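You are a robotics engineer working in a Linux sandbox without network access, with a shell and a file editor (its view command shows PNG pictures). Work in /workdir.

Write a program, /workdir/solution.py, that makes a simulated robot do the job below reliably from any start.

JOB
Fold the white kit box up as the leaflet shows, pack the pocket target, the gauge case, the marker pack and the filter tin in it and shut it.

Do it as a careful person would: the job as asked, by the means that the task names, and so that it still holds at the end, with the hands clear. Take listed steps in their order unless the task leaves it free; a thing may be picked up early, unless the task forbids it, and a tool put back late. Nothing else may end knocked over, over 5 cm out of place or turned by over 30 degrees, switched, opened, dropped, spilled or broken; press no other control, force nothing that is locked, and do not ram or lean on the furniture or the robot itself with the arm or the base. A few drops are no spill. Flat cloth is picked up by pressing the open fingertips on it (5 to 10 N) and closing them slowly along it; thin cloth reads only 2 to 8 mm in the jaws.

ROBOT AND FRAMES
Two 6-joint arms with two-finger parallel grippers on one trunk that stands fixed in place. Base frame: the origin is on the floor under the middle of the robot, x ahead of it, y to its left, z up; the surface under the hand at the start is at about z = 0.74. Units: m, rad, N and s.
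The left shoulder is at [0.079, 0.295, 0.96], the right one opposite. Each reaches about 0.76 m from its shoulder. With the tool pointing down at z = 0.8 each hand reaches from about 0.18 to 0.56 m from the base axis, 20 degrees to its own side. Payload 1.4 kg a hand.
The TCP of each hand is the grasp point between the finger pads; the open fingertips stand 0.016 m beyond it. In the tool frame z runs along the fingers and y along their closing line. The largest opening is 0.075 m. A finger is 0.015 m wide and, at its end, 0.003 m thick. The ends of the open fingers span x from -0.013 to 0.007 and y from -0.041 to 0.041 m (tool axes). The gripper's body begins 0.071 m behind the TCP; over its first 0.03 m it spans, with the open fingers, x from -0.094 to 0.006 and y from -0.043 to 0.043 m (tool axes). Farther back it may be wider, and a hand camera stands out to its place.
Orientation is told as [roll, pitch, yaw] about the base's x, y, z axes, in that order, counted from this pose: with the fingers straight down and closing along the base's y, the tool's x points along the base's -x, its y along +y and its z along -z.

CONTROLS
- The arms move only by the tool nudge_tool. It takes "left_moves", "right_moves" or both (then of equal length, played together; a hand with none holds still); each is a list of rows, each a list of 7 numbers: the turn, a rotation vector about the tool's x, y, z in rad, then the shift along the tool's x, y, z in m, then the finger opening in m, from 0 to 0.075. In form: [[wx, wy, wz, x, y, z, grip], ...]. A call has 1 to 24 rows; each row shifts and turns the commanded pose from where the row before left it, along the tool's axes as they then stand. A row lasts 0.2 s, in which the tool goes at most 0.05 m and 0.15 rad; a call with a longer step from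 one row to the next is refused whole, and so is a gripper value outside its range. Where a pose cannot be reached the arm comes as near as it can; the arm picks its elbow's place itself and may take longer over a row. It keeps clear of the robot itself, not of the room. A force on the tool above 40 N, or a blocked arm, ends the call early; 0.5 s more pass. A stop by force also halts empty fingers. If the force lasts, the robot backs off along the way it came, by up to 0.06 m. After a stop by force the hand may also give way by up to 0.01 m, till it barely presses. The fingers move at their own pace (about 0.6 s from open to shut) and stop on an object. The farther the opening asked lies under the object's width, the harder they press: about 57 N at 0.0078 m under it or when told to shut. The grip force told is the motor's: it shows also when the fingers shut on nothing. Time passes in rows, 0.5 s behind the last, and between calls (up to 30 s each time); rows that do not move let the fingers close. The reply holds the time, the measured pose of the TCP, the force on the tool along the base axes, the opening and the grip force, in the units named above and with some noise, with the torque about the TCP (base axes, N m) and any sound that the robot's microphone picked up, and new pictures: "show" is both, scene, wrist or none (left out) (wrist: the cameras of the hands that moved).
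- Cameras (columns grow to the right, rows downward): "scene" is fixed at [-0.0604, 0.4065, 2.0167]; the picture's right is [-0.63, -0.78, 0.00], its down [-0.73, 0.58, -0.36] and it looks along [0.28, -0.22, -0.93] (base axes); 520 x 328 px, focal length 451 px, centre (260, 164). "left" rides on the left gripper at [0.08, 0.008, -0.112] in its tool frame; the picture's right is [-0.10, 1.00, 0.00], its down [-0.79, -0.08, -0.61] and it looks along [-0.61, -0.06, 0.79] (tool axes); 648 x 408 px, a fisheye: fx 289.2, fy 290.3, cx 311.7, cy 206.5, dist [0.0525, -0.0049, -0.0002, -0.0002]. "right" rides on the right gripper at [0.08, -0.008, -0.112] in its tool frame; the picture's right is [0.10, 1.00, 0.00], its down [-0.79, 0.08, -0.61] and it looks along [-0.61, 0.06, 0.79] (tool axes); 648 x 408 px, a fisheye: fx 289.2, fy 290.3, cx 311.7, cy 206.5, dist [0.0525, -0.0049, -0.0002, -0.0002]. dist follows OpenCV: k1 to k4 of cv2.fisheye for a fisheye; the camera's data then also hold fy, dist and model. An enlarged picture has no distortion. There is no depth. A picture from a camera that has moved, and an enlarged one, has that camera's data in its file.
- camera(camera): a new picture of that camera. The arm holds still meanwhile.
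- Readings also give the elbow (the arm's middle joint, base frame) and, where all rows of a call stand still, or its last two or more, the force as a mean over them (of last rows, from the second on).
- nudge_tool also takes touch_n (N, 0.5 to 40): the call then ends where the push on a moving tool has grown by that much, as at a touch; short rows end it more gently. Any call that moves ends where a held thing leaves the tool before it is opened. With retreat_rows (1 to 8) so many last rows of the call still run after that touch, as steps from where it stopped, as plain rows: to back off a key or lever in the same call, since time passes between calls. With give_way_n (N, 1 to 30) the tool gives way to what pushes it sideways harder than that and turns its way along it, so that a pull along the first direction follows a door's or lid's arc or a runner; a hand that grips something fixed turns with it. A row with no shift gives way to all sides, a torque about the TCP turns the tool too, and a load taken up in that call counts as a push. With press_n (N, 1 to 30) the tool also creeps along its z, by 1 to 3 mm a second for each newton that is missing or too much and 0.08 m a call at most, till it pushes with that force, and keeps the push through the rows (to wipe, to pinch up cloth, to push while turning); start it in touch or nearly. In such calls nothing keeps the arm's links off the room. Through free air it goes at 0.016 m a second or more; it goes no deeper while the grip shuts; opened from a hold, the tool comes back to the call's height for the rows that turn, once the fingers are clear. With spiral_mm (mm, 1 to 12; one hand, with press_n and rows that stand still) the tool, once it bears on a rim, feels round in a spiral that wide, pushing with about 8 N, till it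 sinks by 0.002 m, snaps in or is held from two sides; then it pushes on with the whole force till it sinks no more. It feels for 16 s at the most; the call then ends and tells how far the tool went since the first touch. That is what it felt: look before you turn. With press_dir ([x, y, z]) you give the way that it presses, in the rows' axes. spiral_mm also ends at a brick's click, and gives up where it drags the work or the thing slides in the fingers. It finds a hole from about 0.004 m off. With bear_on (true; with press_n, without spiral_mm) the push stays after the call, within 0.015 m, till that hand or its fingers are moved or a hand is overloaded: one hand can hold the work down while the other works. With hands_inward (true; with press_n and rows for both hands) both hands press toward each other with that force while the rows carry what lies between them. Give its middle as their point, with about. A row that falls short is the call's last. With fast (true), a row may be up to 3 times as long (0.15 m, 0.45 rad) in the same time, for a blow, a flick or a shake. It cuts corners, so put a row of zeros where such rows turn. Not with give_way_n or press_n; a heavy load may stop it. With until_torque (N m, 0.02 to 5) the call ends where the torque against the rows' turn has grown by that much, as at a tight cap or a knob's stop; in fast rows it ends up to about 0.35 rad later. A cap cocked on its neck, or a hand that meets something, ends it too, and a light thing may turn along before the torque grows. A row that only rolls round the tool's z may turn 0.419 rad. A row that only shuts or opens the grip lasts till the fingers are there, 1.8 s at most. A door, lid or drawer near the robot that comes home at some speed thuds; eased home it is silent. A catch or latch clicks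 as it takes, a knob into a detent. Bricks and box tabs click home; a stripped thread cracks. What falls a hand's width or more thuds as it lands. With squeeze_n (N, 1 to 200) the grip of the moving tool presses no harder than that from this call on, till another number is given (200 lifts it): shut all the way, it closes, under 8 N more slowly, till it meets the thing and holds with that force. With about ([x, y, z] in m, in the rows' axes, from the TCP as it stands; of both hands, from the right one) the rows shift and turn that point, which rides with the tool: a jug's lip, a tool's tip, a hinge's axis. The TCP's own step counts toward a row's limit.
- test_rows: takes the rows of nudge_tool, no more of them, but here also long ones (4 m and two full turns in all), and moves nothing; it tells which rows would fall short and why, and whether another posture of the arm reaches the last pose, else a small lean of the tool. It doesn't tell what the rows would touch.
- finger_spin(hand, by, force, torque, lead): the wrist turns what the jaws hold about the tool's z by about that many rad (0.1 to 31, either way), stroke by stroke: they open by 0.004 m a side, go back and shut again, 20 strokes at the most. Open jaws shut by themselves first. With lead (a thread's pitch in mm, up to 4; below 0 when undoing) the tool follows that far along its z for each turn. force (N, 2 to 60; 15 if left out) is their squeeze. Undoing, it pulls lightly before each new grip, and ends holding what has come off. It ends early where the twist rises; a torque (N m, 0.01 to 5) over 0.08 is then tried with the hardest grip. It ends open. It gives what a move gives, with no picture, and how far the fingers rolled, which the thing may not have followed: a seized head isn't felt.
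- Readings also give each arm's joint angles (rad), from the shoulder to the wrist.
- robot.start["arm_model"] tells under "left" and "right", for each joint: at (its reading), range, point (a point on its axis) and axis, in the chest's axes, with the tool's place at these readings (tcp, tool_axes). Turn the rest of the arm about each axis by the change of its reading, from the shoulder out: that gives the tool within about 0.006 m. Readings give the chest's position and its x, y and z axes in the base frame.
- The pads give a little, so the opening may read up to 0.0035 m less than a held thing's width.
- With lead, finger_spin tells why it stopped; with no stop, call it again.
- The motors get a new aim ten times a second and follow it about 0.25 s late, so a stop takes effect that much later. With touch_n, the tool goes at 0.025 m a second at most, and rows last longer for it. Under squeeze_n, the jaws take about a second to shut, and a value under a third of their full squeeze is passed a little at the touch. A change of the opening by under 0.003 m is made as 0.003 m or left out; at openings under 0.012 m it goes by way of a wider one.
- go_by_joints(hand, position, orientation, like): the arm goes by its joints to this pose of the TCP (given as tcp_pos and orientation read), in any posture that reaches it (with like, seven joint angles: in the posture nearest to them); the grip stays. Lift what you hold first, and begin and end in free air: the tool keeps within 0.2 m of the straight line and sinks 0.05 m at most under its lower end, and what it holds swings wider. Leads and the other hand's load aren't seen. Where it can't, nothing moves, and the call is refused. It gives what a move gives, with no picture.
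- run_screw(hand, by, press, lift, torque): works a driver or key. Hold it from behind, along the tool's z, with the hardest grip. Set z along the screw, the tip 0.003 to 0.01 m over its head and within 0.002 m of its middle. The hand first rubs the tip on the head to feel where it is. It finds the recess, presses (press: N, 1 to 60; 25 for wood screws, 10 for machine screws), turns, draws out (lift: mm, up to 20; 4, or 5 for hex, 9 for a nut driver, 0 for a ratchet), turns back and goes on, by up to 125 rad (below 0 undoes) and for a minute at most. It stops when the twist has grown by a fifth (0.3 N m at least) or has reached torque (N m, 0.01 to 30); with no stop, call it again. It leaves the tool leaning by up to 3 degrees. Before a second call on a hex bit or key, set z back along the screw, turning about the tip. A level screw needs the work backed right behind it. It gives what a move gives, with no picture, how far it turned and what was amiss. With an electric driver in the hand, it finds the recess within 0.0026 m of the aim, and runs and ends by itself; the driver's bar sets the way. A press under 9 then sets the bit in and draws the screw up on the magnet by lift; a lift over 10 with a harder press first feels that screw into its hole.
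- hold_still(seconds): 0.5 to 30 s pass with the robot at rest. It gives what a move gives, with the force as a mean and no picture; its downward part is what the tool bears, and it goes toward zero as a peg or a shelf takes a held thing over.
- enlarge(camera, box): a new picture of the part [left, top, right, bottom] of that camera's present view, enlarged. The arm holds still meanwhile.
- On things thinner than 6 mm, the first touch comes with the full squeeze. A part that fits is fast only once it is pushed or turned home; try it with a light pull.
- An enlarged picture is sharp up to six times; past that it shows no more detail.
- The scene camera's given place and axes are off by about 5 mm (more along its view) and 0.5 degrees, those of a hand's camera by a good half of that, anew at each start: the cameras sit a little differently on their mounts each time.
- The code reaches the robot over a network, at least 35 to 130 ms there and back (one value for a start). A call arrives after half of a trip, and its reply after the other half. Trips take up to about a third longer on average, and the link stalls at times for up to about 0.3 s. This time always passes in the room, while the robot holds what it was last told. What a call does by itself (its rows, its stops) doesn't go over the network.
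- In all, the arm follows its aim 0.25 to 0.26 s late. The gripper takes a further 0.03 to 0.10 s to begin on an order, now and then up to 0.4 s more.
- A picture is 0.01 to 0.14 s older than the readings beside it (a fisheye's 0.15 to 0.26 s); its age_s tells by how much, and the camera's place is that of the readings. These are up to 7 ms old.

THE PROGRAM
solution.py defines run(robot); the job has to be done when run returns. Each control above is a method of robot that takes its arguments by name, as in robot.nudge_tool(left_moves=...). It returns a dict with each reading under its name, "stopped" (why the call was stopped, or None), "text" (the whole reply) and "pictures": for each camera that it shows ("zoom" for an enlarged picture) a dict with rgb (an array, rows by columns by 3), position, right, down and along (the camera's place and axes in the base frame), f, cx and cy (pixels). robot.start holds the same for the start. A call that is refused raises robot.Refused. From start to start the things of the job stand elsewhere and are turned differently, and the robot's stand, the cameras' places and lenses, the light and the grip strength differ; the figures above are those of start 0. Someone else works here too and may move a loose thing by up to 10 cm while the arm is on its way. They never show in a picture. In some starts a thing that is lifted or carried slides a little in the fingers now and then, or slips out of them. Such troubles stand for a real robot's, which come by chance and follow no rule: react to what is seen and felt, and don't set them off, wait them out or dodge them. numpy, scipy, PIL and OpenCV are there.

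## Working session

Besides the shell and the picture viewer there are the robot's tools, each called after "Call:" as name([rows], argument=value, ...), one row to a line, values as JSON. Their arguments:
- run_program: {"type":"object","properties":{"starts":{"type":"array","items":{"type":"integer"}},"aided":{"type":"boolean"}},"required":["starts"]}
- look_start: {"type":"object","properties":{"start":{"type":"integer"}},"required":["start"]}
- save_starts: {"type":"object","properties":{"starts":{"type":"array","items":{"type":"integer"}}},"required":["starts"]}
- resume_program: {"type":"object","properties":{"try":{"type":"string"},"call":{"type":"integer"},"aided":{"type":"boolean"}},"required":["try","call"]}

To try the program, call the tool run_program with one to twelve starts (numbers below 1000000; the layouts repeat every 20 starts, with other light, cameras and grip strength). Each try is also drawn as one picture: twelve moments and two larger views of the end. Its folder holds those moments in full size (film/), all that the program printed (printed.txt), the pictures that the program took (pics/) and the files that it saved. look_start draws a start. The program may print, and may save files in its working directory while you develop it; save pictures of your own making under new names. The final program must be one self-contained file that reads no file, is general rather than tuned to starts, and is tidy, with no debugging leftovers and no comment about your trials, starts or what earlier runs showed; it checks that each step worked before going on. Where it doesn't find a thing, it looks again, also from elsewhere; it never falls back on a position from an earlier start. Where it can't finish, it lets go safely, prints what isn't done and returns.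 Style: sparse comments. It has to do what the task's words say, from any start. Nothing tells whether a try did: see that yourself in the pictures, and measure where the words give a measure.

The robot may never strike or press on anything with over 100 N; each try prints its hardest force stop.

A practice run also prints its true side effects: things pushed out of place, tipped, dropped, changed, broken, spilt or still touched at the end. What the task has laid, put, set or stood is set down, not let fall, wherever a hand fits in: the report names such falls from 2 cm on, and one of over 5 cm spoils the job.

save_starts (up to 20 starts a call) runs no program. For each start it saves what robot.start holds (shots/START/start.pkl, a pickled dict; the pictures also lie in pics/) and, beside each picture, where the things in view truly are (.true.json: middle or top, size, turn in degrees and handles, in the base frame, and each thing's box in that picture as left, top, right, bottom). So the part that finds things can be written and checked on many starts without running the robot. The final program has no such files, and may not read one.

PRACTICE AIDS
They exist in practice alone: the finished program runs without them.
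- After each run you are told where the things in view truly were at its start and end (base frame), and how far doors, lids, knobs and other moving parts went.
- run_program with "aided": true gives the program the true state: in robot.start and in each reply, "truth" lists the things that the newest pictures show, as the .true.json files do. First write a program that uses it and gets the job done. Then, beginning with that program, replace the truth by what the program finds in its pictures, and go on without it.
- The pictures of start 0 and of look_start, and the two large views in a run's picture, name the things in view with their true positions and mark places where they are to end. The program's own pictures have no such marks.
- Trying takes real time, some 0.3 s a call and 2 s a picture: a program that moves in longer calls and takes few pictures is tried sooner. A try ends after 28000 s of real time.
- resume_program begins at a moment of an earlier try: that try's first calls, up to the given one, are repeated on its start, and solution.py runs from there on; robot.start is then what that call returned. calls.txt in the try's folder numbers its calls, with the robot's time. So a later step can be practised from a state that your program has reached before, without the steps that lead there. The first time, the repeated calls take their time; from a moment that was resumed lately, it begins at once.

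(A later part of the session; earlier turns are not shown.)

Call:
run_program(starts=[140,141,143,145,147,148,152,158,159,164,169,166], aided=true)

```text
start 140: the program ran to its end; ended at 1172 s after 475 calls; force stops 0; side effects: none; picture: runs/115_start140/film.png
truly, at the start (base frame, m): white kit box middle [0.345, 0.301, 0.741], turned 175.0 degrees; pocket target middle [0.293, -0.084, 0.752], turned -90.0 degrees; white kit box inside top [0.344, 0.299, 0.743], turned 175.0 degrees; gauge case middle [0.293, -0.16, 0.754], turned -90.0 degrees; marker pack middle [0.397, -0.084, 0.753], turned -90.0 degrees; filter tin middle [0.397, -0.16, 0.753], turned -90.0 degrees; kit goods tray middle [0.345, -0.122, 0.746], turned -90.0 degrees; white kit box lid flap middle [0.317, -0.015, 0.741], turned to 0.0 degrees (shut 90.0, open 0.0); white kit box back wall middle [0.335, 0.19, 0.741], turned to -0.0 degrees (shut 90.0, open 0.0); white kit box lid middle [0.326, 0.085, 0.741], turned to 0.0 degrees (shut 90.0, open 0.0); white kit box left lid wing middle [0.431, 0.073, 0.741], turned to 0.0 degrees (shut 90.0, open 0.0); white kit box right back ear middle [0.22, 0.201, 0.741], turned to 0.0 degrees (shut 90.0, open 0.0); white kit box left back ear middle [0.45, 0.181, 0.741], turned to 0.0 degrees (shut 90.0, open 0.0); white kit box right lid wing middle [0.221, 0.091, 0.741], turned to 0.0 degrees (shut 90.0, open 0.0); white kit box right side middle [0.229, 0.311, 0.741], turned to 0.0 degrees (shut 90.0, open 0.0); white kit box left side middle [0.46, 0.291, 0.741], turned to 0.0 degrees (shut 90.0, open 0.0)
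truly, at the end (base frame, m): white kit box middle [0.376, 0.065, 0.741], turned -2.0 degrees; pocket target middle [0.337, 0.102, 0.751], turned -92.0 degrees; white kit box inside top [0.376, 0.067, 0.743], turned -2.0 degrees; gauge case middle [0.412, 0.101, 0.753], turned 178.0 degrees; marker pack middle [0.329, 0.04, 0.752], turned -92.0 degrees; filter tin middle [0.425, 0.027, 0.752], turned -92.0 degrees; kit goods tray middle [0.345, -0.122, 0.746], turned -90.0 degrees; white kit box wall top middle [0.373, -0.018, 0.79], turned to 87.5 degrees (shut 90.0, open 0.0); white kit box front wall middle [0.373, -0.022, 0.766], turned to 89.4 degrees (shut 90.0, open 0.0); white kit box inner wall middle [0.373, -0.015, 0.766], turned to 91.6 degrees (shut 90.0, open 0.0); white kit box lid flap middle [0.373, -0.01, 0.765], turned to 85.6 degrees (shut 90.0, open 0.0); white kit box left side middle [0.285, 0.068, 0.766], turned to 90.7 degrees (shut 90.0, open 0.0); white kit box left lid wing middle [0.29, 0.073, 0.769], turned to 93.0 degrees (shut 90.0, open 0.0); white kit box lid middle [0.376, 0.072, 0.787], turned to 94.1 degrees (shut 90.0, open 0.0); white kit box right lid wing middle [0.461, 0.066, 0.769], turned to 96.0 degrees (shut 90.0, open 0.0); white kit box right side middle [0.467, 0.062, 0.766], turned to 90.6 degrees (shut 90.0, open 0.0)
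truly, parts that move: white kit box lid flap turns from 90 (shut) to 0 (open) degrees: 0 at the start, -0.1 to 128.2 on the way, 85.6 at the end; white kit box back wall turns from 90 (shut) to 0 (open) degrees: -0 at the start, -0.9 to 89.7 on the way, 39.6 at the end; white kit box lid turns from 90 (shut) to 0 (open) degrees: 0 at the start, -0.4 to 94.8 on the way, 94.1 at the end; white kit box left lid wing turns from 90 (shut) to 0 (open) degrees: 0 at the start, 0 to 168.8 on the way, 93 at the end; white kit box right back ear turns from 90 (shut) to 0 (open) degrees: 0 at the start, -52.8 to 154.9 on the way, 89.7 at the end; white kit box left back ear turns from 90 (shut) to 0 (open) degrees: 0 at the start, -74.1 to 155.4 on the way, 89.7 at the end; white kit box right lid wing turns from 90 (shut) to 0 (open) degrees: 0 at the start, 0 to 172 on the way, 96 at the end; white kit box right side turns from 90 (shut) to 0 (open) degrees: 0 at the start, 0 to 156.1 on the way, 90.6 at the end

start 141: the program ran to its end; ended at 1192 s after 474 calls; force stops 2, the hardest at 40 N; side effects: none; picture: runs/115_start141/film.png
truly, at the start (base frame, m): white kit box middle [0.402, 0.318, 0.741], turned 177.0 degrees; pocket target middle [0.343, -0.084, 0.752], turned -90.0 degrees; white kit box inside top [0.402, 0.316, 0.743], turned 177.0 degrees; gauge case middle [0.343, -0.16, 0.754], turned -90.0 degrees; marker pack middle [0.447, -0.084, 0.753], turned -90.0 degrees; filter tin middle [0.447, -0.16, 0.753], turned -90.0 degrees; white kit box back wall middle [0.396, 0.207, 0.741], turned to -0.0 degrees (shut 90.0, open 0.0); white kit box right back ear middle [0.281, 0.214, 0.741], turned to 0.0 degrees (shut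 90.0, open 0.0); white kit box lid middle [0.391, 0.102, 0.741], turned to 0.0 degrees (shut 90.0, open 0.0); white kit box right side middle [0.287, 0.324, 0.741], turned to 0.0 degrees (shut 90.0, open 0.0); white kit box right lid wing middle [0.285, 0.104, 0.741], turned to 0.0 degrees (shut 90.0, open 0.0); white kit box left back ear middle [0.512, 0.201, 0.741], turned to 0.0 degrees (shut 90.0, open 0.0); white kit box left side middle [0.518, 0.311, 0.741], turned to 0.0 degrees (shut 90.0, open 0.0); white kit box left lid wing middle [0.496, 0.093, 0.741], turned to 0.0 degrees (shut 90.0, open 0.0); white kit box front wall middle [0.408, 0.428, 0.741], turned to -0.0 degrees (shut 90.0, open 0.0); white kit box lid flap middle [0.385, 0.001, 0.741], turned to 0.0 degrees (shut 90.0, open 0.0)
truly, at the end (base frame, m): white kit box middle [0.394, 0.063, 0.741], turned -1.0 degrees; pocket target middle [0.351, 0.1, 0.751], turned -91.0 degrees; white kit box inside top [0.394, 0.065, 0.743], turned -1.0 degrees; gauge case middle [0.432, 0.1, 0.753], turned -91.0 degrees; marker pack middle [0.349, 0.037, 0.752], turned -91.0 degrees; filter tin middle [0.396, 0.02, 0.752], turned -94.0 degrees; kit goods tray middle [0.395, -0.122, 0.746], turned -90.0 degrees; white kit box wall top middle [0.392, -0.021, 0.79], turned to 82.2 degrees (shut 90.0, open 0.0); white kit box front wall middle [0.392, -0.024, 0.766], turned to 89.5 degrees (shut 90.0, open 0.0); white kit box inner wall middle [0.392, -0.017, 0.767], turned to 96.9 degrees (shut 90.0, open 0.0); white kit box lid flap middle [0.392, -0.012, 0.763], turned to 85.3 degrees (shut 90.0, open 0.0); white kit box left side middle [0.302, 0.065, 0.766], turned to 89.6 degrees (shut 90.0, open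 0.0); white kit box left lid wing middle [0.308, 0.069, 0.768], turned to 94.3 degrees (shut 90.0, open 0.0); white kit box lid middle [0.394, 0.07, 0.786], turned to 94.5 degrees (shut 90.0, open 0.0); white kit box right lid wing middle [0.479, 0.066, 0.768], turned to 96.0 degrees (shut 90.0, open 0.0); white kit box right side middle [0.485, 0.061, 0.766], turned to 89.6 degrees (shut 90.0, open 0.0)
truly, parts that move: white kit box back wall turns from 90 (shut) to 0 (open) degrees: -0 at the start, -1.1 to 90.5 on the way, 90.5 at the end; white kit box right back ear turns from 90 (shut) to 0 (open) degrees: 0 at the start, -14.8 to 154.8 on the way, 89.7 at the end; white kit box lid turns from 90 (shut) to 0 (open) degrees: 0 at the start, -0.2 to 94.8 on the way, 94.5 at the end; white kit box right side turns from 90 (shut) to 0 (open) degrees: 0 at the start, 0 to 143.1 on the way, 89.6 at the end; white kit box right lid wing turns from 90 (shut) to 0 (open) degrees: 0 at the start, 0 to 171 on the way, 96 at the end; white kit box left back ear turns from 90 (shut) to 0 (open) degrees: 0 at the start, -75.2 to 154.5 on the way, 90 at the end; white kit box left side turns from 90 (shut) to 0 (open) degrees: 0 at the start, 0 to 162.6 on the way, 89.6 at the end; white kit box left lid wing turns from 90 (shut) to 0 (open) degrees: 0 at the start, 0 to 168.1 on the way, 94.3 at the end

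start 143: the program ran to its end; ended at 1228 s after 480 calls; force stops 0; side effects: none; picture: runs/115_start143/film.png
truly, at the start (base frame, m): white kit box middle [0.465, 0.198, 0.741], turned -179.0 degrees; pocket target middle [0.392, -0.186, 0.752], turned -89.0 degrees; white kit box inside top [0.465, 0.196, 0.743], turned -179.0 degrees; gauge case middle [0.393, -0.262, 0.754], turned -89.0 degrees; marker pack middle [0.496, -0.185, 0.753], turned -89.0 degrees; filter tin middle [0.497, -0.261, 0.753], turned -89.0 degrees; white kit box right back ear middle [0.351, 0.086, 0.741], turned to 0.0 degrees (shut 90.0, open 0.0); white kit box right side middle [0.349, 0.196, 0.741], turned to 0.0 degrees (shut 90.0, open 0.0); kit goods tray middle [0.445, -0.223, 0.746], turned -89.0 degrees; white kit box lid flap middle [0.469, -0.119, 0.741], turned to 0.0 degrees (shut 90.0, open 0.0); white kit box right lid wing middle [0.362, -0.023, 0.741], turned to 0.0 degrees (shut 90.0, open 0.0); white kit box back wall middle [0.466, 0.087, 0.741], turned to -0.0 degrees (shut 90.0, open 0.0); white kit box lid middle [0.468, -0.018, 0.741], turned to 0.0 degrees (shut 90.0, open 0.0); white kit box right front ear middle [0.348, 0.309, 0.741], turned to -0.0 degrees (shut 90.0, open 0.0); white kit box front wall middle [0.463, 0.309, 0.741], turned to -0.0 degrees (shut 90.0, open 0.0); white kit box left back ear middle [0.582, 0.089, 0.741], turned to 0.0 degrees (shut 90.0, open 0.0)
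truly, at the end (base frame, m): white kit box middle [0.402, 0.064, 0.741], turned 0.0 degrees; white kit box inside top [0.402, 0.065, 0.743], turned 0.0 degrees; kit goods tray middle [0.445, -0.223, 0.746], turned -89.0 degrees; white kit box wall top middle [0.402, -0.02, 0.79], turned to 81.4 degrees (shut 90.0, open 0.0); white kit box front wall middle [0.402, -0.023, 0.766], turned to 89.5 degrees (shut 90.0, open 0.0); white kit box inner wall middle [0.402, -0.016, 0.767], turned to 97.7 degrees (shut 90.0, open 0.0); white kit box lid flap middle [0.402, -0.012, 0.763], turned to 85.0 degrees (shut 90.0, open 0.0); white kit box left side middle [0.31, 0.063, 0.766], turned to 89.6 degrees (shut 90.0, open 0.0); white kit box left lid wing middle [0.316, 0.068, 0.767], turned to 93.8 degrees (shut 90.0, open 0.0); white kit box lid middle [0.402, 0.071, 0.786], turned to 94.8 degrees (shut 90.0, open 0.0); white kit box right lid wing middle [0.487, 0.069, 0.768], turned to 96.1 degrees (shut 90.0, open 0.0); white kit box right side middle [0.493, 0.064, 0.766], turned to 90.2 degrees (shut 90.0, open 0.0); white kit box left back ear middle [0.336, 0.146, 0.766], turned to 89.7 degrees (shut 90.0, open 0.0)
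truly, parts that move: white kit box right back ear turns from 90 (shut) to 0 (open) degrees: 0 at the start, -44.1 to 154.8 on the way, 89.6 at the end; white kit box right side turns from 90 (shut) to 0 (open) degrees: 0 at the start, 0 to 153.4 on the way, 90.2 at the end; white kit box lid flap turns from 90 (shut) to 0 (open) degrees: 0 at the start, -0.1 to 122.9 on the way, 85 at the end; white kit box right lid wing turns from 90 (shut) to 0 (open) degrees: 0 at the start, 0 to 172 on the way, 96.1 at the end; white kit box back wall turns from 90 (shut) to 0 (open) degrees: -0 at the start, -1.2 to 90.5 on the way, 90.5 at the end; white kit box lid turns from 90 (shut) to 0 (open) degrees: 0 at the start, -1 to 94.8 on the way, 94.8 at the end; white kit box right front ear turns from 90 (shut) to 0 (open) degrees: -0 at the start, -43.7 to 154.8 on the way, 89.6 at the end; white kit box front wall turns from 90 (shut) to 0 (open) degrees: -0 at the start, -0.2 to 90.6 on the way, 89.5 at the end

start 145: the program ran to its end; ended at 1158 s after 453 calls; force stops 1, the hardest at 40 N; side effects: none; picture: runs/115_start145/film.png
truly, at the start (base frame, m): white kit box middle [0.514, 0.272, 0.741], turned 165.0 degrees; pocket target middle [0.393, -0.134, 0.752], turned -90.0 degrees; white kit box inside top [0.513, 0.27, 0.743], turned 165.0 degrees; gauge case middle [0.393, -0.21, 0.754], turned -90.0 degrees; marker pack middle [0.497, -0.134, 0.753], turned -90.0 degrees; filter tin middle [0.497, -0.21, 0.753], turned -90.0 degrees; kit goods tray middle [0.445, -0.172, 0.746], turned -90.0 degrees; white kit box lid flap middle [0.43, -0.034, 0.741], turned to 0.0 degrees (shut 90.0, open 0.0); white kit box right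 back ear middle [0.373, 0.196, 0.741], turned to 0.0 degrees (shut 90.0, open 0.0); white kit box right lid wing middle [0.354, 0.088, 0.741], turned to 0.0 degrees (shut 90.0, open 0.0); white kit box right side middle [0.402, 0.302, 0.741], turned to 0.0 degrees (shut 90.0, open 0.0); white kit box lid middle [0.457, 0.063, 0.741], turned to 0.0 degrees (shut 90.0, open 0.0); white kit box back wall middle [0.484, 0.165, 0.741], turned to -0.0 degrees (shut 90.0, open 0.0); white kit box left lid wing middle [0.558, 0.033, 0.741], turned to 0.0 degrees (shut 90.0, open 0.0); white kit box right front ear middle [0.431, 0.411, 0.741], turned to -0.0 degrees (shut 90.0, open 0.0); white kit box left back ear middle [0.596, 0.136, 0.741], turned to 0.0 degrees (shut 90.0, open 0.0)
truly, at the end (base frame, m): white kit box middle [0.393, 0.076, 0.741], turned 1.0 degrees; pocket target middle [0.351, 0.111, 0.751], turned -90.0 degrees; white kit box inside top [0.393, 0.078, 0.743], turned 1.0 degrees; kit goods tray middle [0.445, -0.172, 0.746], turned -90.0 degrees; white kit box wall top middle [0.394, -0.007, 0.79], turned to 81.2 degrees (shut 90.0, open 0.0); white kit box front wall middle [0.394, -0.011, 0.766], turned to 89.5 degrees (shut 90.0, open 0.0); white kit box inner wall middle [0.394, -0.004, 0.767], turned to 97.8 degrees (shut 90.0, open 0.0); white kit box lid flap middle [0.394, 0.001, 0.763], turned to 85.1 degrees (shut 90.0, open 0.0); white kit box left side middle [0.302, 0.075, 0.766], turned to 89.6 degrees (shut 90.0, open 0.0); white kit box left lid wing middle [0.308, 0.079, 0.768], turned to 94.2 degrees (shut 90.0, open 0.0); white kit box lid middle [0.393, 0.083, 0.786], turned to 94.6 degrees (shut 90.0, open 0.0); white kit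 box right lid wing middle [0.479, 0.082, 0.768], turned to 94.5 degrees (shut 90.0, open 0.0); white kit box right side middle [0.485, 0.077, 0.766], turned to 89.6 degrees (shut 90.0, open 0.0); white kit box left back ear middle [0.328, 0.158, 0.766], turned to 89.9 degrees (shut 90.0, open 0.0); white kit box back wall middle [0.392, 0.164, 0.766], turned to 87.7 degrees (shut 90.0, open 0.0)
truly, parts that move: white kit box lid flap turns from 90 (shut) to 0 (open) degrees: 0 at the start, -0.1 to 128.4 on the way, 85.1 at the end; white kit box right back ear turns from 90 (shut) to 0 (open) degrees: 0 at the start, -15.1 to 154.9 on the way, 89.6 at the end; white kit box right lid wing turns from 90 (shut) to 0 (open) degrees: 0 at the start, 0 to 170.7 on the way, 94.5 at the end; white kit box right side turns from 90 (shut) to 0 (open) degrees: 0 at the start, 0 to 143.2 on the way, 89.6 at the end; white kit box lid turns from 90 (shut) to 0 (open) degrees: 0 at the start, -0.2 to 94.7 on the way, 94.6 at the end; white kit box back wall turns from 90 (shut) to 0 (open) degrees: -0 at the start, -1 to 89.3 on the way, 87.7 at the end; white kit box left lid wing turns from 90 (shut) to 0 (open) degrees: 0 at the start, 0 to 167.1 on the way, 94.2 at the end; white kit box right front ear turns from 90 (shut) to 0 (open) degrees: -0 at the start, -14.9 to 155.5 on the way, 89.6 at the end

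start 147: the program ran to its end; ended at 946 s after 356 calls; force stops 0; side effects: none; picture: runs/115_start147/film.png
truly, at the start (base frame, m): white kit box middle [0.4, 0.323, 0.741], turned 157.0 degrees; pocket target middle [0.343, -0.084, 0.752], turned -90.0 degrees; white kit box inside top [0.4, 0.321, 0.743], turned 157.0 degrees; gauge case middle [0.343, -0.16, 0.754], turned -90.0 degrees; marker pack middle [0.447, -0.084, 0.753], turned -90.0 degrees; filter tin middle [0.447, -0.16, 0.753], turned -90.0 degrees; kit goods tray middle [0.395, -0.122, 0.746], turned -90.0 degrees; white kit box lid flap middle [0.275, 0.031, 0.741], turned to 0.0 degrees (shut 90.0, open 0.0); white kit box back wall middle [0.357, 0.221, 0.741], turned to -0.0 degrees (shut 90.0, open 0.0); white kit box right back ear middle [0.251, 0.267, 0.741], turned to 0.0 degrees (shut 90.0, open 0.0); white kit box right side middle [0.294, 0.368, 0.741], turned to 0.0 degrees (shut 90.0, open 0.0); white kit box left lid wing middle [0.411, 0.08, 0.741], turned to 0.0 degrees (shut 90.0, open 0.0); white kit box left back ear middle [0.463, 0.176, 0.741], turned to 0.0 degrees (shut 90.0, open 0.0); white kit box left side middle [0.507, 0.277, 0.741], turned to 0.0 degrees (shut 90.0, open 0.0); white kit box lid middle [0.315, 0.124, 0.741], turned to 0.0 degrees (shut 90.0, open 0.0); white kit box front wall middle [0.444, 0.425, 0.741], turned to -0.0 degrees (shut 90.0, open 0.0)
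truly, at the end (base frame, m): white kit box middle [0.398, 0.066, 0.741], turned 0.0 degrees; pocket target middle [0.343, -0.084, 0.752], turned -90.0 degrees; white kit box inside top [0.398, 0.068, 0.743], turned 0.0 degrees; gauge case middle [0.343, -0.16, 0.754], turned -90.0 degrees; marker pack middle [0.447, -0.084, 0.753], turned -90.0 degrees; filter tin middle [0.447, -0.16, 0.753], turned -90.0 degrees; white kit box wall top middle [0.398, -0.018, 0.79], turned to 81.0 degrees (shut 90.0, open 0.0); white kit box inner wall middle [0.398, -0.014, 0.767], turned to 98.1 degrees (shut 90.0, open 0.0); white kit box front wall middle [0.398, -0.021, 0.766], turned to 89.5 degrees (shut 90.0, open 0.0); white kit box left side middle [0.306, 0.066, 0.766], turned to 88.8 degrees (shut 90.0, open 0.0); white kit box lid flap middle [0.398, 0.314, 0.896], turned to 50.3 degrees (shut 90.0, open 0.0); white kit box left back ear middle [0.333, 0.149, 0.766], turned to 89.6 degrees (shut 90.0, open 0.0); white kit box right side middle [0.489, 0.066, 0.766], turned to 90.0 degrees (shut 90.0, open 0.0); white kit box left lid wing middle [0.312, 0.243, 0.841], turned to 94.7 degrees (shut 90.0, open 0.0); white kit box right back ear middle [0.462, 0.149, 0.765], turned to 89.6 degrees (shut 90.0, open 0.0); white kit box back wall middle [0.398, 0.171, 0.757], turned to 39.9 degrees (shut 90.0, open 0.0)
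truly, parts that move: white kit box lid flap turns from 90 (shut) to 0 (open) degrees: 0 at the start, -0.1 to 127.8 on the way, 50.3 at the end; white kit box back wall turns from 90 (shut) to 0 (open) degrees: -0 at the start, -1.2 to 89.2 on the way, 39.9 at the end; white kit box right back ear turns from 90 (shut) to 0 (open) degrees: 0 at the start, -24.7 to 154.8 on the way, 89.6 at the end; white kit box right side turns from 90 (shut) to 0 (open) degrees: 0 at the start, 0 to 146.7 on the way, 90 at the end; white kit box left lid wing turns from 90 (shut) to 0 (open) degrees: 0 at the start, 0 to 166.3 on the way, 94.7 at the end; white kit box left back ear turns from 90 (shut) to 0 (open) degrees: 0 at the start, -74.1 to 154.4 on the way, 89.6 at the end; white kit box left side turns from 90 (shut) to 0 (open) degrees: 0 at the start, 0 to 162.3 on the way, 88.8 at the end; white kit box lid turns from 90 (shut) to 0 (open) degrees: 0 at the start, -0.8 to 0.3 on the way, -0.3 at the end
Not done: the box is not to be seen

start 148: the program ran to its end; ended at 1206 s after 476 calls; force stops 0; side effects: none; picture: runs/115_start148/film.png
truly, at the start (base frame, m): white kit box middle [0.4, 0.28, 0.741], turned -165.0 degrees; pocket target middle [0.343, -0.134, 0.752], turned -90.0 degrees; white kit box inside top [0.4, 0.278, 0.743], turned -165.0 degrees; gauge case middle [0.343, -0.21, 0.754], turned -90.0 degrees; marker pack middle [0.447, -0.134, 0.753], turned -90.0 degrees; filter tin middle [0.447, -0.21, 0.753], turned -90.0 degrees; white kit box right back ear middle [0.316, 0.144, 0.741], turned to 0.0 degrees (shut 90.0, open 0.0); white kit box right lid wing middle [0.354, 0.041, 0.741], turned to 0.0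 degrees (shut 90.0, open 0.0); white kit box right side middle [0.288, 0.25, 0.741], turned to 0.0 degrees (shut 90.0, open 0.0); white kit box back wall middle [0.428, 0.173, 0.741], turned to -0.0 degrees (shut 90.0, open 0.0); white kit box lid middle [0.455, 0.071, 0.741], turned to 0.0 degrees (shut 90.0, open 0.0); white kit box lid flap middle [0.481, -0.027, 0.741], turned to 0.0 degrees (shut 90.0, open 0.0); white kit box right front ear middle [0.259, 0.359, 0.741], turned to -0.0 degrees (shut 90.0, open 0.0); kit goods tray middle [0.395, -0.172, 0.746], turned -90.0 degrees; white kit box left lid wing middle [0.558, 0.095, 0.741], turned to 0.0 degrees (shut 90.0, open 0.0); white kit box left back ear middle [0.54, 0.203, 0.741], turned to 0.0 degrees (shut 90.0, open 0.0)
truly, at the end (base frame, m): white kit box middle [0.39, 0.068, 0.741], turned 0.0 degrees; pocket target middle [0.347, 0.104, 0.751], turned -91.0 degrees; white kit box inside top [0.39, 0.069, 0.743], turned 0.0 degrees; gauge case middle [0.427, 0.102, 0.753], turned -91.0 degrees; marker pack middle [0.342, 0.041, 0.752], turned -90.0 degrees; kit goods tray middle [0.395, -0.172, 0.746], turned -90.0 degrees; white kit box wall top middle [0.389, -0.016, 0.79], turned to 86.6 degrees (shut 90.0, open 0.0); white kit box front wall middle [0.389, -0.019, 0.766], turned to 89.4 degrees (shut 90.0, open 0.0); white kit box inner wall middle [0.389, -0.012, 0.766], turned to 92.5 degrees (shut 90.0, open 0.0); white kit box lid flap middle [0.389, -0.008, 0.763], turned to 85.0 degrees (shut 90.0, open 0.0); white kit box left side middle [0.298, 0.068, 0.766], turned to 89.6 degrees (shut 90.0, open 0.0); white kit box left lid wing middle [0.304, 0.073, 0.767], turned to 93.5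 degrees (shut 90.0, open 0.0); white kit box lid middle [0.39, 0.075, 0.786], turned to 94.7 degrees (shut 90.0, open 0.0); white kit box right lid wing middle [0.475, 0.072, 0.768], turned to 95.2 degrees (shut 90.0, open 0.0); white kit box right side middle [0.481, 0.067, 0.766], turned to 89.8 degrees (shut 90.0, open 0.0); white kit box left back ear middle [0.325, 0.151, 0.766], turned to 89.6 degrees (shut 90.0, open 0.0)
truly, parts that move: white kit box right back ear turns from 90 (shut) to 0 (open) degrees: 0 at the start, -34.1 to 155.4 on the way, 89.6 at the end; white kit box right lid wing turns from 90 (shut) to 0 (open) degrees: 0 at the start, 0 to 171.3 on the way, 95.2 at the end; white kit box right side turns from 90 (shut) to 0 (open) degrees: 0 at the start, 0 to 149.7 on the way, 89.8 at the end; white kit box back wall turns from 90 (shut) to 0 (open) degrees: -0 at the start, -0.7 to 89.1 on the way, 39.1 at the end; white kit box lid turns from 90 (shut) to 0 (open) degrees: 0 at the start, -0.6 to 94.8 on the way, 94.7 at the end; white kit box lid flap turns from 90 (shut) to 0 (open) degrees: 0 at the start, -0.1 to 128 on the way, 85 at the end; white kit box right front ear turns from 90 (shut) to 0 (open) degrees: -0 at the start, -33.5 to 155 on the way, 89.6 at the end; white kit box left lid wing turns from 90 (shut) to 0 (open) degrees: 0 at the start, 0 to 168.9 on the way, 93.5 at the end

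start 152: the program ran to its end; ended at 1266 s after 509 calls; force stops 0; side effects: none; picture: runs/115_start152/film.png
truly, at the start (base frame, m): white kit box middle [0.35, 0.171, 0.741], turned 173.0 degrees; pocket target middle [0.293, -0.234, 0.752], turned -90.0 degrees; white kit box inside top [0.35, 0.169, 0.743], turned 173.0 degrees; gauge case middle [0.293, -0.31, 0.754], turned -90.0 degrees; marker pack middle [0.397, -0.234, 0.753], turned -90.0 degrees; filter tin middle [0.397, -0.31, 0.753], turned -90.0 degrees; white kit box right back ear middle [0.222, 0.075, 0.741], turned to 0.0 degrees (shut 90.0, open 0.0); kit goods tray middle [0.345, -0.272, 0.746], turned -90.0 degrees; white kit box back wall middle [0.337, 0.061, 0.741], turned to -0.0 degrees (shut 90.0, open 0.0); white kit box right lid wing middle [0.219, -0.035, 0.741], turned to 0.0 degrees (shut 90.0, open 0.0); white kit box lid middle [0.325, -0.044, 0.741], turned to 0.0 degrees (shut 90.0, open 0.0); white kit box right side middle [0.235, 0.184, 0.741], turned to 0.0 degrees (shut 90.0, open 0.0); white kit box left back ear middle [0.452, 0.048, 0.741], turned to 0.0 degrees (shut 90.0, open 0.0); white kit box lid flap middle [0.313, -0.144, 0.741], turned to 0.0 degrees (shut 90.0, open 0.0); white kit box left lid wing middle [0.429, -0.06, 0.741], turned to 0.0 degrees (shut 90.0, open 0.0); white kit box left side middle [0.465, 0.157, 0.741], turned to 0.0 degrees (shut 90.0, open 0.0)
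truly, at the end (base frame, m): white kit box middle [0.385, 0.08, 0.741], turned 2.0 degrees; pocket target middle [0.345, 0.111, 0.751], turned -88.0 degrees; white kit box inside top [0.385, 0.081, 0.743], turned 2.0 degrees; gauge case middle [0.422, 0.118, 0.753], turned -178.0 degrees; kit goods tray middle [0.345, -0.272, 0.746], turned -90.0 degrees; white kit box wall top middle [0.389, -0.004, 0.79], turned to 86.2 degrees (shut 90.0, open 0.0); white kit box front wall middle [0.389, -0.007, 0.766], turned to 89.4 degrees (shut 90.0, open 0.0); white kit box inner wall middle [0.389, 0.0, 0.766], turned to 92.9 degrees (shut 90.0, open 0.0); white kit box lid flap middle [0.388, 0.005, 0.763], turned to 85.1 degrees (shut 90.0, open 0.0); white kit box left side middle [0.294, 0.076, 0.766], turned to 89.6 degrees (shut 90.0, open 0.0); white kit box left lid wing middle [0.299, 0.081, 0.767], turned to 93.2 degrees (shut 90.0, open 0.0); white kit box lid middle [0.385, 0.087, 0.786], turned to 94.7 degrees (shut 90.0, open 0.0); white kit box right side middle [0.477, 0.084, 0.766], turned to 90.0 degrees (shut 90.0, open 0.0); white kit box right lid wing middle [0.471, 0.088, 0.767], turned to 91.8 degrees (shut 90.0, open 0.0); white kit box left back ear middle [0.317, 0.16, 0.766], turned to 89.8 degrees (shut 90.0, open 0.0); white kit box back wall middle [0.382, 0.167, 0.766], turned to 87.6 degrees (shut 90.0, open 0.0)
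truly, parts that move: white kit box right back ear turns from 90 (shut) to 0 (open) degrees: 0 at the start, -28.5 to 154.7 on the way, 89.6 at the end; white kit box back wall turns from 90 (shut) to 0 (open) degrees: -0 at the start, -1.3 to 90.5 on the way, 87.6 at the end; white kit box right lid wing turns from 90 (shut) to 0 (open) degrees: 0 at the start, 0 to 166.9 on the way, 91.8 at the end; white kit box lid turns from 90 (shut) to 0 (open) degrees: 0 at the start, -0.4 to 94.8 on the way, 94.7 at the end; white kit box right side turns from 90 (shut) to 0 (open) degrees: 0 at the start, 0 to 148.3 on the way, 90 at the end; white kit box left back ear turns from 90 (shut) to 0 (open) degrees: 0 at the start, -17.4 to 152.1 on the way, 89.8 at the end; white kit box lid flap turns from 90 (shut) to 0 (open) degrees: 0 at the start, -0.1 to 126.6 on the way, 85.1 at the end; white kit box left lid wing turns from 90 (shut) to 0 (open) degrees: 0 at the start, 0 to 167.3 on the way, 93.2 at the end

start 158: the program ran to its end; ended at 1311 s after 527 calls; force stops 1, the hardest at 40 N; side effects: none; picture: runs/115_start158/film.png
truly, at the start (base frame, m): white kit box middle [0.349, 0.226, 0.741], turned 177.0 degrees; pocket target middle [0.293, -0.184, 0.752], turned -90.0 degrees; white kit box inside top [0.349, 0.225, 0.743], turned 177.0 degrees; gauge case middle [0.293, -0.26, 0.754], turned -90.0 degrees; marker pack middle [0.397, -0.184, 0.753], turned -90.0 degrees; filter tin middle [0.397, -0.26, 0.753], turned -90.0 degrees; white kit box right lid wing middle [0.232, 0.013, 0.741], turned to 0.0 degrees (shut 90.0, open 0.0); white kit box lid middle [0.338, 0.01, 0.741], turned to 0.0 degrees (shut 90.0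, open 0.0); white kit box right back ear middle [0.228, 0.122, 0.741], turned to 0.0 degrees (shut 90.0, open 0.0); white kit box back wall middle [0.343, 0.116, 0.741], turned to -0.0 degrees (shut 90.0, open 0.0); white kit box lid flap middle [0.332, -0.091, 0.741], turned to 0.0 degrees (shut 90.0, open 0.0); kit goods tray middle [0.345, -0.222, 0.746], turned -90.0 degrees; white kit box left lid wing middle [0.443, 0.002, 0.741], turned to 0.0 degrees (shut 90.0, open 0.0); white kit box left back ear middle [0.458, 0.11, 0.741], turned to 0.0 degrees (shut 90.0, open 0.0); white kit box right side middle [0.233, 0.232, 0.741], turned to 0.0 degrees (shut 90.0, open 0.0); white kit box left side middle [0.464, 0.22, 0.741], turned to 0.0 degrees (shut 90.0, open 0.0)
truly, at the end (base frame, m): white kit box middle [0.391, 0.081, 0.741], turned -1.0 degrees; pocket target middle [0.346, 0.118, 0.751], turned -2.0 degrees; white kit box inside top [0.391, 0.083, 0.743], turned -1.0 degrees; gauge case middle [0.431, 0.117, 0.753], turned -1.0 degrees; marker pack middle [0.375, 0.047, 0.752], turned -94.0 degrees; kit goods tray middle [0.345, -0.222, 0.746], turned -90.0 degrees; white kit box wall top middle [0.389, -0.003, 0.79], turned to 83.7 degrees (shut 90.0, open 0.0); white kit box front wall middle [0.389, -0.006, 0.766], turned to 89.4 degrees (shut 90.0, open 0.0); white kit box inner wall middle [0.389, 0.001, 0.767], turned to 95.4 degrees (shut 90.0, open 0.0); white kit box lid flap middle [0.389, 0.006, 0.763], turned to 85.0 degrees (shut 90.0, open 0.0); white kit box left side middle [0.299, 0.082, 0.766], turned to 89.6 degrees (shut 90.0, open 0.0); white kit box left lid wing middle [0.305, 0.087, 0.767], turned to 93.5 degrees (shut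 90.0, open 0.0); white kit box lid middle [0.391, 0.088, 0.786], turned to 94.7 degrees (shut 90.0, open 0.0); white kit box right lid wing middle [0.476, 0.084, 0.768], turned to 95.4 degrees (shut 90.0, open 0.0); white kit box right side middle [0.482, 0.079, 0.766], turned to 89.9 degrees (shut 90.0, open 0.0); white kit box left back ear middle [0.327, 0.165, 0.766], turned to 89.7 degrees (shut 90.0, open 0.0)
truly, parts that move: white kit box right lid wing turns from 90 (shut) to 0 (open) degrees: 0 at the start, 0 to 172 on the way, 95.4 at the end; white kit box lid turns from 90 (shut) to 0 (open) degrees: 0 at the start, -0.8 to 94.7 on the way, 94.7 at the end; white kit box right back ear turns from 90 (shut) to 0 (open) degrees: 0 at the start, -27.8 to 154.9 on the way, 90 at the end; white kit box back wall turns from 90 (shut) to 0 (open) degrees: -0 at the start, -0.7 to 90.5 on the way, 90.5 at the end; white kit box lid flap turns from 90 (shut) to 0 (open) degrees: 0 at the start, -0.1 to 127.6 on the way, 85 at the end; white kit box left lid wing turns from 90 (shut) to 0 (open) degrees: 0 at the start, 0 to 166.7 on the way, 93.5 at the end; white kit box left back ear turns from 90 (shut) to 0 (open) degrees: 0 at the start, -76.1 to 155.1 on the way, 89.7 at the end; white kit box right side turns from 90 (shut) to 0 (open) degrees: 0 at the start, 0 to 148.1 on the way, 89.9 at the end

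start 159: the program ran to its end; ended at 1179 s after 460 calls; force stops 1, the hardest at 40 N; side effects: none; picture: runs/115_start159/film.png
truly, at the start (base frame, m): white kit box middle [0.409, 0.13, 0.741], turned 169.0 degrees; pocket target middle [0.293, -0.284, 0.752], turned -90.0 degrees; white kit box inside top [0.409, 0.128, 0.743], turned 169.0 degrees; gauge case middle [0.293, -0.36, 0.754], turned -90.0 degrees; marker pack middle [0.397, -0.284, 0.753], turned -90.0 degrees; filter tin middle [0.397, -0.36, 0.753], turned -90.0 degrees; white kit box right back ear middle [0.276, 0.043, 0.741], turned to 0.0 degrees (shut 90.0, open 0.0); white kit box right lid wing middle [0.265, -0.066, 0.741], turned to 0.0 degrees (shut 90.0, open 0.0); white kit box right side middle [0.296, 0.151, 0.741], turned to 0.0 degrees (shut 90.0, open 0.0); white kit box back wall middle [0.389, 0.021, 0.741], turned to -0.0 degrees (shut 90.0, open 0.0); white kit box lid flap middle [0.351, -0.182, 0.741], turned to 0.0 degrees (shut 90.0, open 0.0); kit goods tray middle [0.345, -0.322, 0.746], turned -90.0 degrees; white kit box lid middle [0.37, -0.083, 0.741], turned to 0.0 degrees (shut 90.0, open 0.0); white kit box right front ear middle [0.316, 0.262, 0.741], turned to -0.0 degrees (shut 90.0, open 0.0); white kit box left lid wing middle [0.473, -0.105, 0.741], turned to 0.0 degrees (shut 90.0, open 0.0); white kit box left back ear middle [0.503, 0.0, 0.741], turned to 0.0 degrees (shut 90.0, open 0.0)
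truly, at the end (base frame, m): white kit box middle [0.394, 0.07, 0.741], turned -1.0 degrees; white kit box inside top [0.394, 0.072, 0.743], turned -1.0 degrees; kit goods tray middle [0.345, -0.322, 0.746], turned -90.0 degrees; white kit box wall top middle [0.393, -0.014, 0.79], turned to 83.2 degrees (shut 90.0, open 0.0); white kit box front wall middle [0.393, -0.017, 0.766], turned to 89.4 degrees (shut 90.0, open 0.0); white kit box inner wall middle [0.393, -0.01, 0.767], turned to 95.9 degrees (shut 90.0, open 0.0); white kit box lid flap middle [0.393, -0.005, 0.763], turned to 85.1 degrees (shut 90.0, open 0.0); white kit box left side middle [0.302, 0.071, 0.766], turned to 89.6 degrees (shut 90.0, open 0.0); white kit box left lid wing middle [0.309, 0.076, 0.768], turned to 95.0 degrees (shut 90.0, open 0.0); white kit box lid middle [0.394, 0.077, 0.786], turned to 94.7 degrees (shut 90.0, open 0.0); white kit box right lid wing middle [0.479, 0.073, 0.768], turned to 95.9 degrees (shut 90.0, open 0.0); white kit box right side middle [0.486, 0.068, 0.766], turned to 89.8 degrees (shut 90.0, open 0.0); kit box leaflet middle [0.669, -0.055, 0.873], turned -94.0 degrees; white kit box left back ear middle [0.331, 0.154, 0.766], turned to 89.7 degrees (shut 90.0, open 0.0)
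truly, parts that move: white kit box right back ear turns from 90 (shut) to 0 (open) degrees: 0 at the start, -14.2 to 154.9 on the way, 85.8 at the end; white kit box right lid wing turns from 90 (shut) to 0 (open) degrees: 0 at the start, 0 to 172 on the way, 95.9 at the end; white kit box right side turns from 90 (shut) to 0 (open) degrees: 0 at the start, 0 to 142.8 on the way, 89.8 at the end; white kit box back wall turns from 90 (shut) to 0 (open) degrees: -0 at the start, -1 to 90.5 on the way, 87.6 at the end; white kit box lid flap turns from 90 (shut) to 0 (open) degrees: 0 at the start, -0.1 to 128.3 on the way, 85.1 at the end; white kit box lid turns from 90 (shut) to 0 (open) degrees: 0 at the start, -0.4 to 94.7 on the way, 94.7 at the end; white kit box right front ear turns from 90 (shut) to 0 (open) degrees: -0 at the start, -13.9 to 155.2 on the way, 89.6 at the end; white kit box left lid wing turns from 90 (shut) to 0 (open) degrees: 0 at the start, 0 to 170.6 on the way, 95 at the end

start 164: the program ran to its end; ended at 1148 s after 488 calls; force stops 6, the hardest at 40 N; side effects: none; picture: runs/115_start164/film.png
truly, at the start (base frame, m): white kit box middle [0.483, 0.223, 0.741], turned 173.0 degrees; pocket target middle [0.393, -0.184, 0.752], turned -90.0 degrees; white kit box inside top [0.483, 0.221, 0.743], turned 173.0 degrees; gauge case middle [0.393, -0.26, 0.754], turned -90.0 degrees; marker pack middle [0.497, -0.184, 0.753], turned -90.0 degrees; filter tin middle [0.497, -0.26, 0.753], turned -90.0 degrees; white kit box right back ear middle [0.355, 0.128, 0.741], turned to 0.0 degrees (shut 90.0, open 0.0); white kit box right lid wing middle [0.351, 0.018, 0.741], turned to 0.0 degrees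 (shut 90.0, open 0.0); white kit box back wall middle [0.469, 0.113, 0.741], turned to -0.0 degrees (shut 90.0, open 0.0); white kit box lid middle [0.456, 0.008, 0.741], turned to 0.0 degrees (shut 90.0, open 0.0); white kit box right side middle [0.368, 0.237, 0.741], turned to 0.0 degrees (shut 90.0, open 0.0); white kit box lid flap middle [0.443, -0.092, 0.741], turned to 0.0 degrees (shut 90.0, open 0.0); white kit box left lid wing middle [0.56, -0.008, 0.741], turned to 0.0 degrees (shut 90.0, open 0.0); white kit box left back ear middle [0.584, 0.099, 0.741], turned to 0.0 degrees (shut 90.0, open 0.0); white kit box right front ear middle [0.382, 0.349, 0.741], turned to -0.0 degrees (shut 90.0, open 0.0); white kit box left side middle [0.598, 0.209, 0.741], turned to 0.0 degrees (shut 90.0, open 0.0)
truly, at the end (base frame, m): white kit box middle [0.394, 0.072, 0.742], turned 1.0 degrees; pocket target middle [0.393, -0.184, 0.752], turned -90.0 degrees; white kit box inside top [0.394, 0.074, 0.743], turned 1.0 degrees; gauge case middle [0.393, -0.26, 0.754], turned -90.0 degrees; marker pack middle [0.497, -0.184, 0.753], turned -90.0 degrees; filter tin middle [0.497, -0.26, 0.753], turned -90.0 degrees; white kit box left lid wing middle [0.287, 0.29, 0.746], turned to 14.2 degrees (shut 90.0, open 0.0); white kit box lid middle [0.392, 0.288, 0.741], turned to 0.0 degrees (shut 90.0, open 0.0); white kit box left back ear middle [0.328, 0.155, 0.766], turned to 87.8 degrees (shut 90.0, open 0.0); white kit box lid flap middle [0.391, 0.389, 0.742], turned to 0.8 degrees (shut 90.0, open 0.0); white kit box back wall middle [0.393, 0.183, 0.742], turned to -0.0 degrees (shut 90.0, open 0.0); kit goods tray middle [0.445, -0.222, 0.746], turned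 -90.0 degrees; white kit box right lid wing middle [0.477, 0.292, 0.76], turned to 94.7 degrees (shut 90.0, open 0.0); white kit box left side middle [0.302, 0.071, 0.766], turned to 89.2 degrees (shut 90.0, open 0.0); white kit box right back ear middle [0.458, 0.157, 0.765], turned to 88.0 degrees (shut 90.0, open 0.0); white kit box wall top middle [0.395, -0.012, 0.79], turned to 87.9 degrees (shut 90.0, open 0.0)
truly, parts that move: white kit box right back ear turns from 90 (shut) to 0 (open) degrees: 0 at the start, -78.8 to 154.8 on the way, 88 at the end; white kit box right lid wing turns from 90 (shut) to 0 (open) degrees: 0 at the start, 0 to 170.4 on the way, 94.7 at the end; white kit box back wall turns from 90 (shut) to 0 (open) degrees: -0 at the start, -1.1 to 0.3 on the way, -0 at the end; white kit box lid turns from 90 (shut) to 0 (open) degrees: 0 at the start, -0.6 to 0.2 on the way, 0 at the end; white kit box right side turns from 90 (shut) to 0 (open) degrees: 0 at the start, 0 to 163.1 on the way, 90 at the end; white kit box lid flap turns from 90 (shut) to 0 (open) degrees: 0 at the start, -0.1 to 0.8 on the way, 0.8 at the end; white kit box left lid wing turns from 90 (shut) to 0 (open) degrees: 0 at the start, 0 to 38.5 on the way, 14.2 at the end; white kit box left back ear turns from 90 (shut) to 0 (open) degrees: 0 at the start, -71.9 to 153 on the way, 87.8 at the end
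Not done: strict

start 169: the program ran to its end; ended at 1095 s after 435 calls; force stops 0; side effects: none; picture: runs/115_start169/film.png
truly, at the start (base frame, m): white kit box middle [0.413, 0.218, 0.741], turned -171.0 degrees; pocket target middle [0.343, -0.184, 0.752], turned -90.0 degrees; white kit box inside top [0.413, 0.216, 0.743], turned -171.0 degrees; gauge case middle [0.343, -0.26, 0.754], turned -90.0 degrees; marker pack middle [0.447, -0.184, 0.753], turned -90.0 degrees; filter tin middle [0.447, -0.26, 0.753], turned -90.0 degrees; white kit box right back ear middle [0.317, 0.09, 0.741], turned to 0.0 degrees (shut 90.0, open 0.0); white kit box right side middle [0.299, 0.199, 0.741], turned to 0.0 degrees (shut 90.0, open 0.0); white kit box back wall middle [0.431, 0.109, 0.741], turned to -0.0 degrees (shut 90.0, open 0.0); white kit box right lid wing middle [0.345, -0.016, 0.741], turned to 0.0 degrees (shut 90.0, open 0.0); white kit box right front ear middle [0.281, 0.31, 0.741], turned to -0.0 degrees (shut 90.0, open 0.0); white kit box lid middle [0.449, 0.005, 0.741], turned to 0.0 degrees (shut 90.0, open 0.0); kit goods tray middle [0.395, -0.222, 0.746], turned -90.0 degrees; white kit box front wall middle [0.395, 0.327, 0.741], turned to -0.0 degrees (shut 90.0, open 0.0); white kit box wall top middle [0.391, 0.354, 0.741], turned to -0.0 degrees (shut 90.0, open 0.0); white kit box left back ear middle [0.545, 0.128, 0.741], turned to 0.0 degrees (shut 90.0, open 0.0)
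truly, at the end (base frame, m): white kit box middle [0.402, 0.063, 0.741], turned -1.0 degrees; pocket target middle [0.36, 0.099, 0.751], turned -91.0 degrees; white kit box inside top [0.402, 0.065, 0.743], turned -1.0 degrees; gauge case middle [0.442, 0.099, 0.753], turned -91.0 degrees; marker pack middle [0.355, 0.038, 0.752], turned -90.0 degrees; kit goods tray middle [0.395, -0.222, 0.746], turned -90.0 degrees; white kit box wall top middle [0.401, -0.02, 0.79], turned to 82.2 degrees (shut 90.0, open 0.0); white kit box front wall middle [0.401, -0.024, 0.766], turned to 89.5 degrees (shut 90.0, open 0.0); white kit box inner wall middle [0.401, -0.017, 0.767], turned to 96.9 degrees (shut 90.0, open 0.0); white kit box lid flap middle [0.401, -0.012, 0.763], turned to 84.9 degrees (shut 90.0, open 0.0); white kit box left side middle [0.31, 0.064, 0.766], turned to 89.6 degrees (shut 90.0, open 0.0); white kit box left lid wing middle [0.316, 0.069, 0.767], turned to 91.3 degrees (shut 90.0, open 0.0); white kit box lid middle [0.402, 0.07, 0.786], turned to 94.8 degrees (shut 90.0, open 0.0); white kit box right lid wing middle [0.488, 0.067, 0.768], turned to 94.3 degrees (shut 90.0, open 0.0); white kit box right side middle [0.494, 0.062, 0.766], turned to 89.6 degrees (shut 90.0, open 0.0); white kit box left back ear middle [0.338, 0.147, 0.766], turned to 89.6 degrees (shut 90.0, open 0.0)
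truly, parts that move: white kit box right back ear turns from 90 (shut) to 0 (open) degrees: 0 at the start, -24.4 to 154.9 on the way, 89.6 at the end; white kit box right side turns from 90 (shut) to 0 (open) degrees: 0 at the start, 0 to 146.6 on the way, 89.6 at the end; white kit box back wall turns from 90 (shut) to 0 (open) degrees: -0 at the start, -0.7 to 89.6 on the way, 39.9 at the end; white kit box right lid wing turns from 90 (shut) to 0 (open) degrees: 0 at the start, 0 to 171.6 on the way, 94.3 at the end; white kit box right front ear turns from 90 (shut) to 0 (open) degrees: -0 at the start, -24 to 155.4 on the way, 89.6 at the end; white kit box lid turns from 90 (shut) to 0 (open) degrees: 0 at the start, -0.9 to 94.8 on the way, 94.8 at the end; white kit box front wall turns from 90 (shut) to 0 (open) degrees: -0 at the start, -0.1 to 90.7 on the way, 89.5 at the end; white kit box wall top turns from 90 (shut) to 0 (open) degrees: -0 at the start, -0 to 83 on the way, 82.2 at the end

start 166: the program ran to its end; ended at 1286 s after 510 calls; force stops 1, the hardest at 40 N; side effects: none; picture: runs/115_start166/film.png
truly, at the start (base frame, m): white kit box middle [0.522, 0.226, 0.741], turned 141.0 degrees; pocket target middle [0.443, -0.184, 0.752], turned -90.0 degrees; white kit box inside top [0.521, 0.225, 0.743], turned 141.0 degrees; gauge case middle [0.443, -0.26, 0.754], turned -90.0 degrees; marker pack middle [0.547, -0.184, 0.753], turned -90.0 degrees; filter tin middle [0.547, -0.26, 0.753], turned -90.0 degrees; white kit box right lid wing middle [0.301, 0.123, 0.741], turned to 0.0 degrees (shut 90.0, open 0.0); white kit box lid middle [0.385, 0.059, 0.741], turned to -0.0 degrees (shut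 90.0, open 0.0); white kit box right back ear middle [0.363, 0.214, 0.741], turned to 0.0 degrees (shut 90.0, open 0.0); white kit box lid flap middle [0.321, -0.019, 0.741], turned to 0.0 degrees (shut 90.0, open 0.0); white kit box back wall middle [0.452, 0.141, 0.741], turned to -0.0 degrees (shut 90.0, open 0.0); white kit box left lid wing middle [0.465, -0.01, 0.741], turned to 0.0 degrees (shut 90.0, open 0.0); white kit box right side middle [0.432, 0.3, 0.741], turned to 0.0 degrees (shut 90.0, open 0.0); white kit box left back ear middle [0.542, 0.068, 0.741], turned to 0.0 degrees (shut 90.0, open 0.0); white kit box left side middle [0.612, 0.153, 0.741], turned to 0.0 degrees (shut 90.0, open 0.0); white kit box right front ear middle [0.503, 0.387, 0.741], turned to -0.0 degrees (shut 90.0, open 0.0)
truly, at the end (base frame, m): white kit box middle [0.403, 0.063, 0.741], turned 0.0 degrees; pocket target middle [0.36, 0.101, 0.751], turned -90.0 degrees; white kit box inside top [0.403, 0.065, 0.743], turned 0.0 degrees; kit goods tray middle [0.495, -0.222, 0.746], turned -90.0 degrees; white kit box wall top middle [0.403, -0.02, 0.79], turned to 86.8 degrees (shut 90.0, open 0.0); white kit box front wall middle [0.403, -0.023, 0.766], turned to 89.4 degrees (shut 90.0, open 0.0); white kit box inner wall middle [0.403, -0.016, 0.766], turned to 92.3 degrees (shut 90.0, open 0.0); white kit box lid flap middle [0.403, -0.012, 0.763], turned to 85.3 degrees (shut 90.0, open 0.0); white kit box left side middle [0.311, 0.063, 0.766], turned to 89.6 degrees (shut 90.0, open 0.0); white kit box left lid wing middle [0.317, 0.068, 0.768], turned to 93.9 degrees (shut 90.0, open 0.0); white kit box lid middle [0.403, 0.07, 0.786], turned to 94.4 degrees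 (shut 90.0, open 0.0); white kit box right lid wing middle [0.488, 0.068, 0.768], turned to 96.4 degrees (shut 90.0, open 0.0); white kit box right side middle [0.494, 0.063, 0.766], turned to 89.9 degrees (shut 90.0, open 0.0); white kit box left back ear middle [0.338, 0.146, 0.766], turned to 90.1 degrees (shut 90.0, open 0.0)
truly, parts that move: white kit box right lid wing turns from 90 (shut) to 0 (open) degrees: 0 at the start, 0 to 171.1 on the way, 96.4 at the end; white kit box lid turns from 90 (shut) to 0 (open) degrees: -0 at the start, -0.6 to 94.5 on the way, 94.4 at the end; white kit box right back ear turns from 90 (shut) to 0 (open) degrees: 0 at the start, -49.9 to 155 on the way, 89.7 at the end; white kit box lid flap turns from 90 (shut) to 0 (open) degrees: 0 at the start, -0.1 to 128.1 on the way, 85.3 at the end; white kit box back wall turns from 90 (shut) to 0 (open) degrees: -0 at the start, -0.9 to 90.5 on the way, 90.5 at the end; white kit box left lid wing turns from 90 (shut) to 0 (open) degrees: 0 at the start, 0 to 169.8 on the way, 93.9 at the end; white kit box right side turns from 90 (shut) to 0 (open) degrees: 0 at the start, 0 to 155.1 on the way, 89.9 at the end; white kit box left back ear turns from 90 (shut) to 0 (open) degrees: 0 at the start, -76.8 to 154.5 on the way, 90.1 at the end
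```

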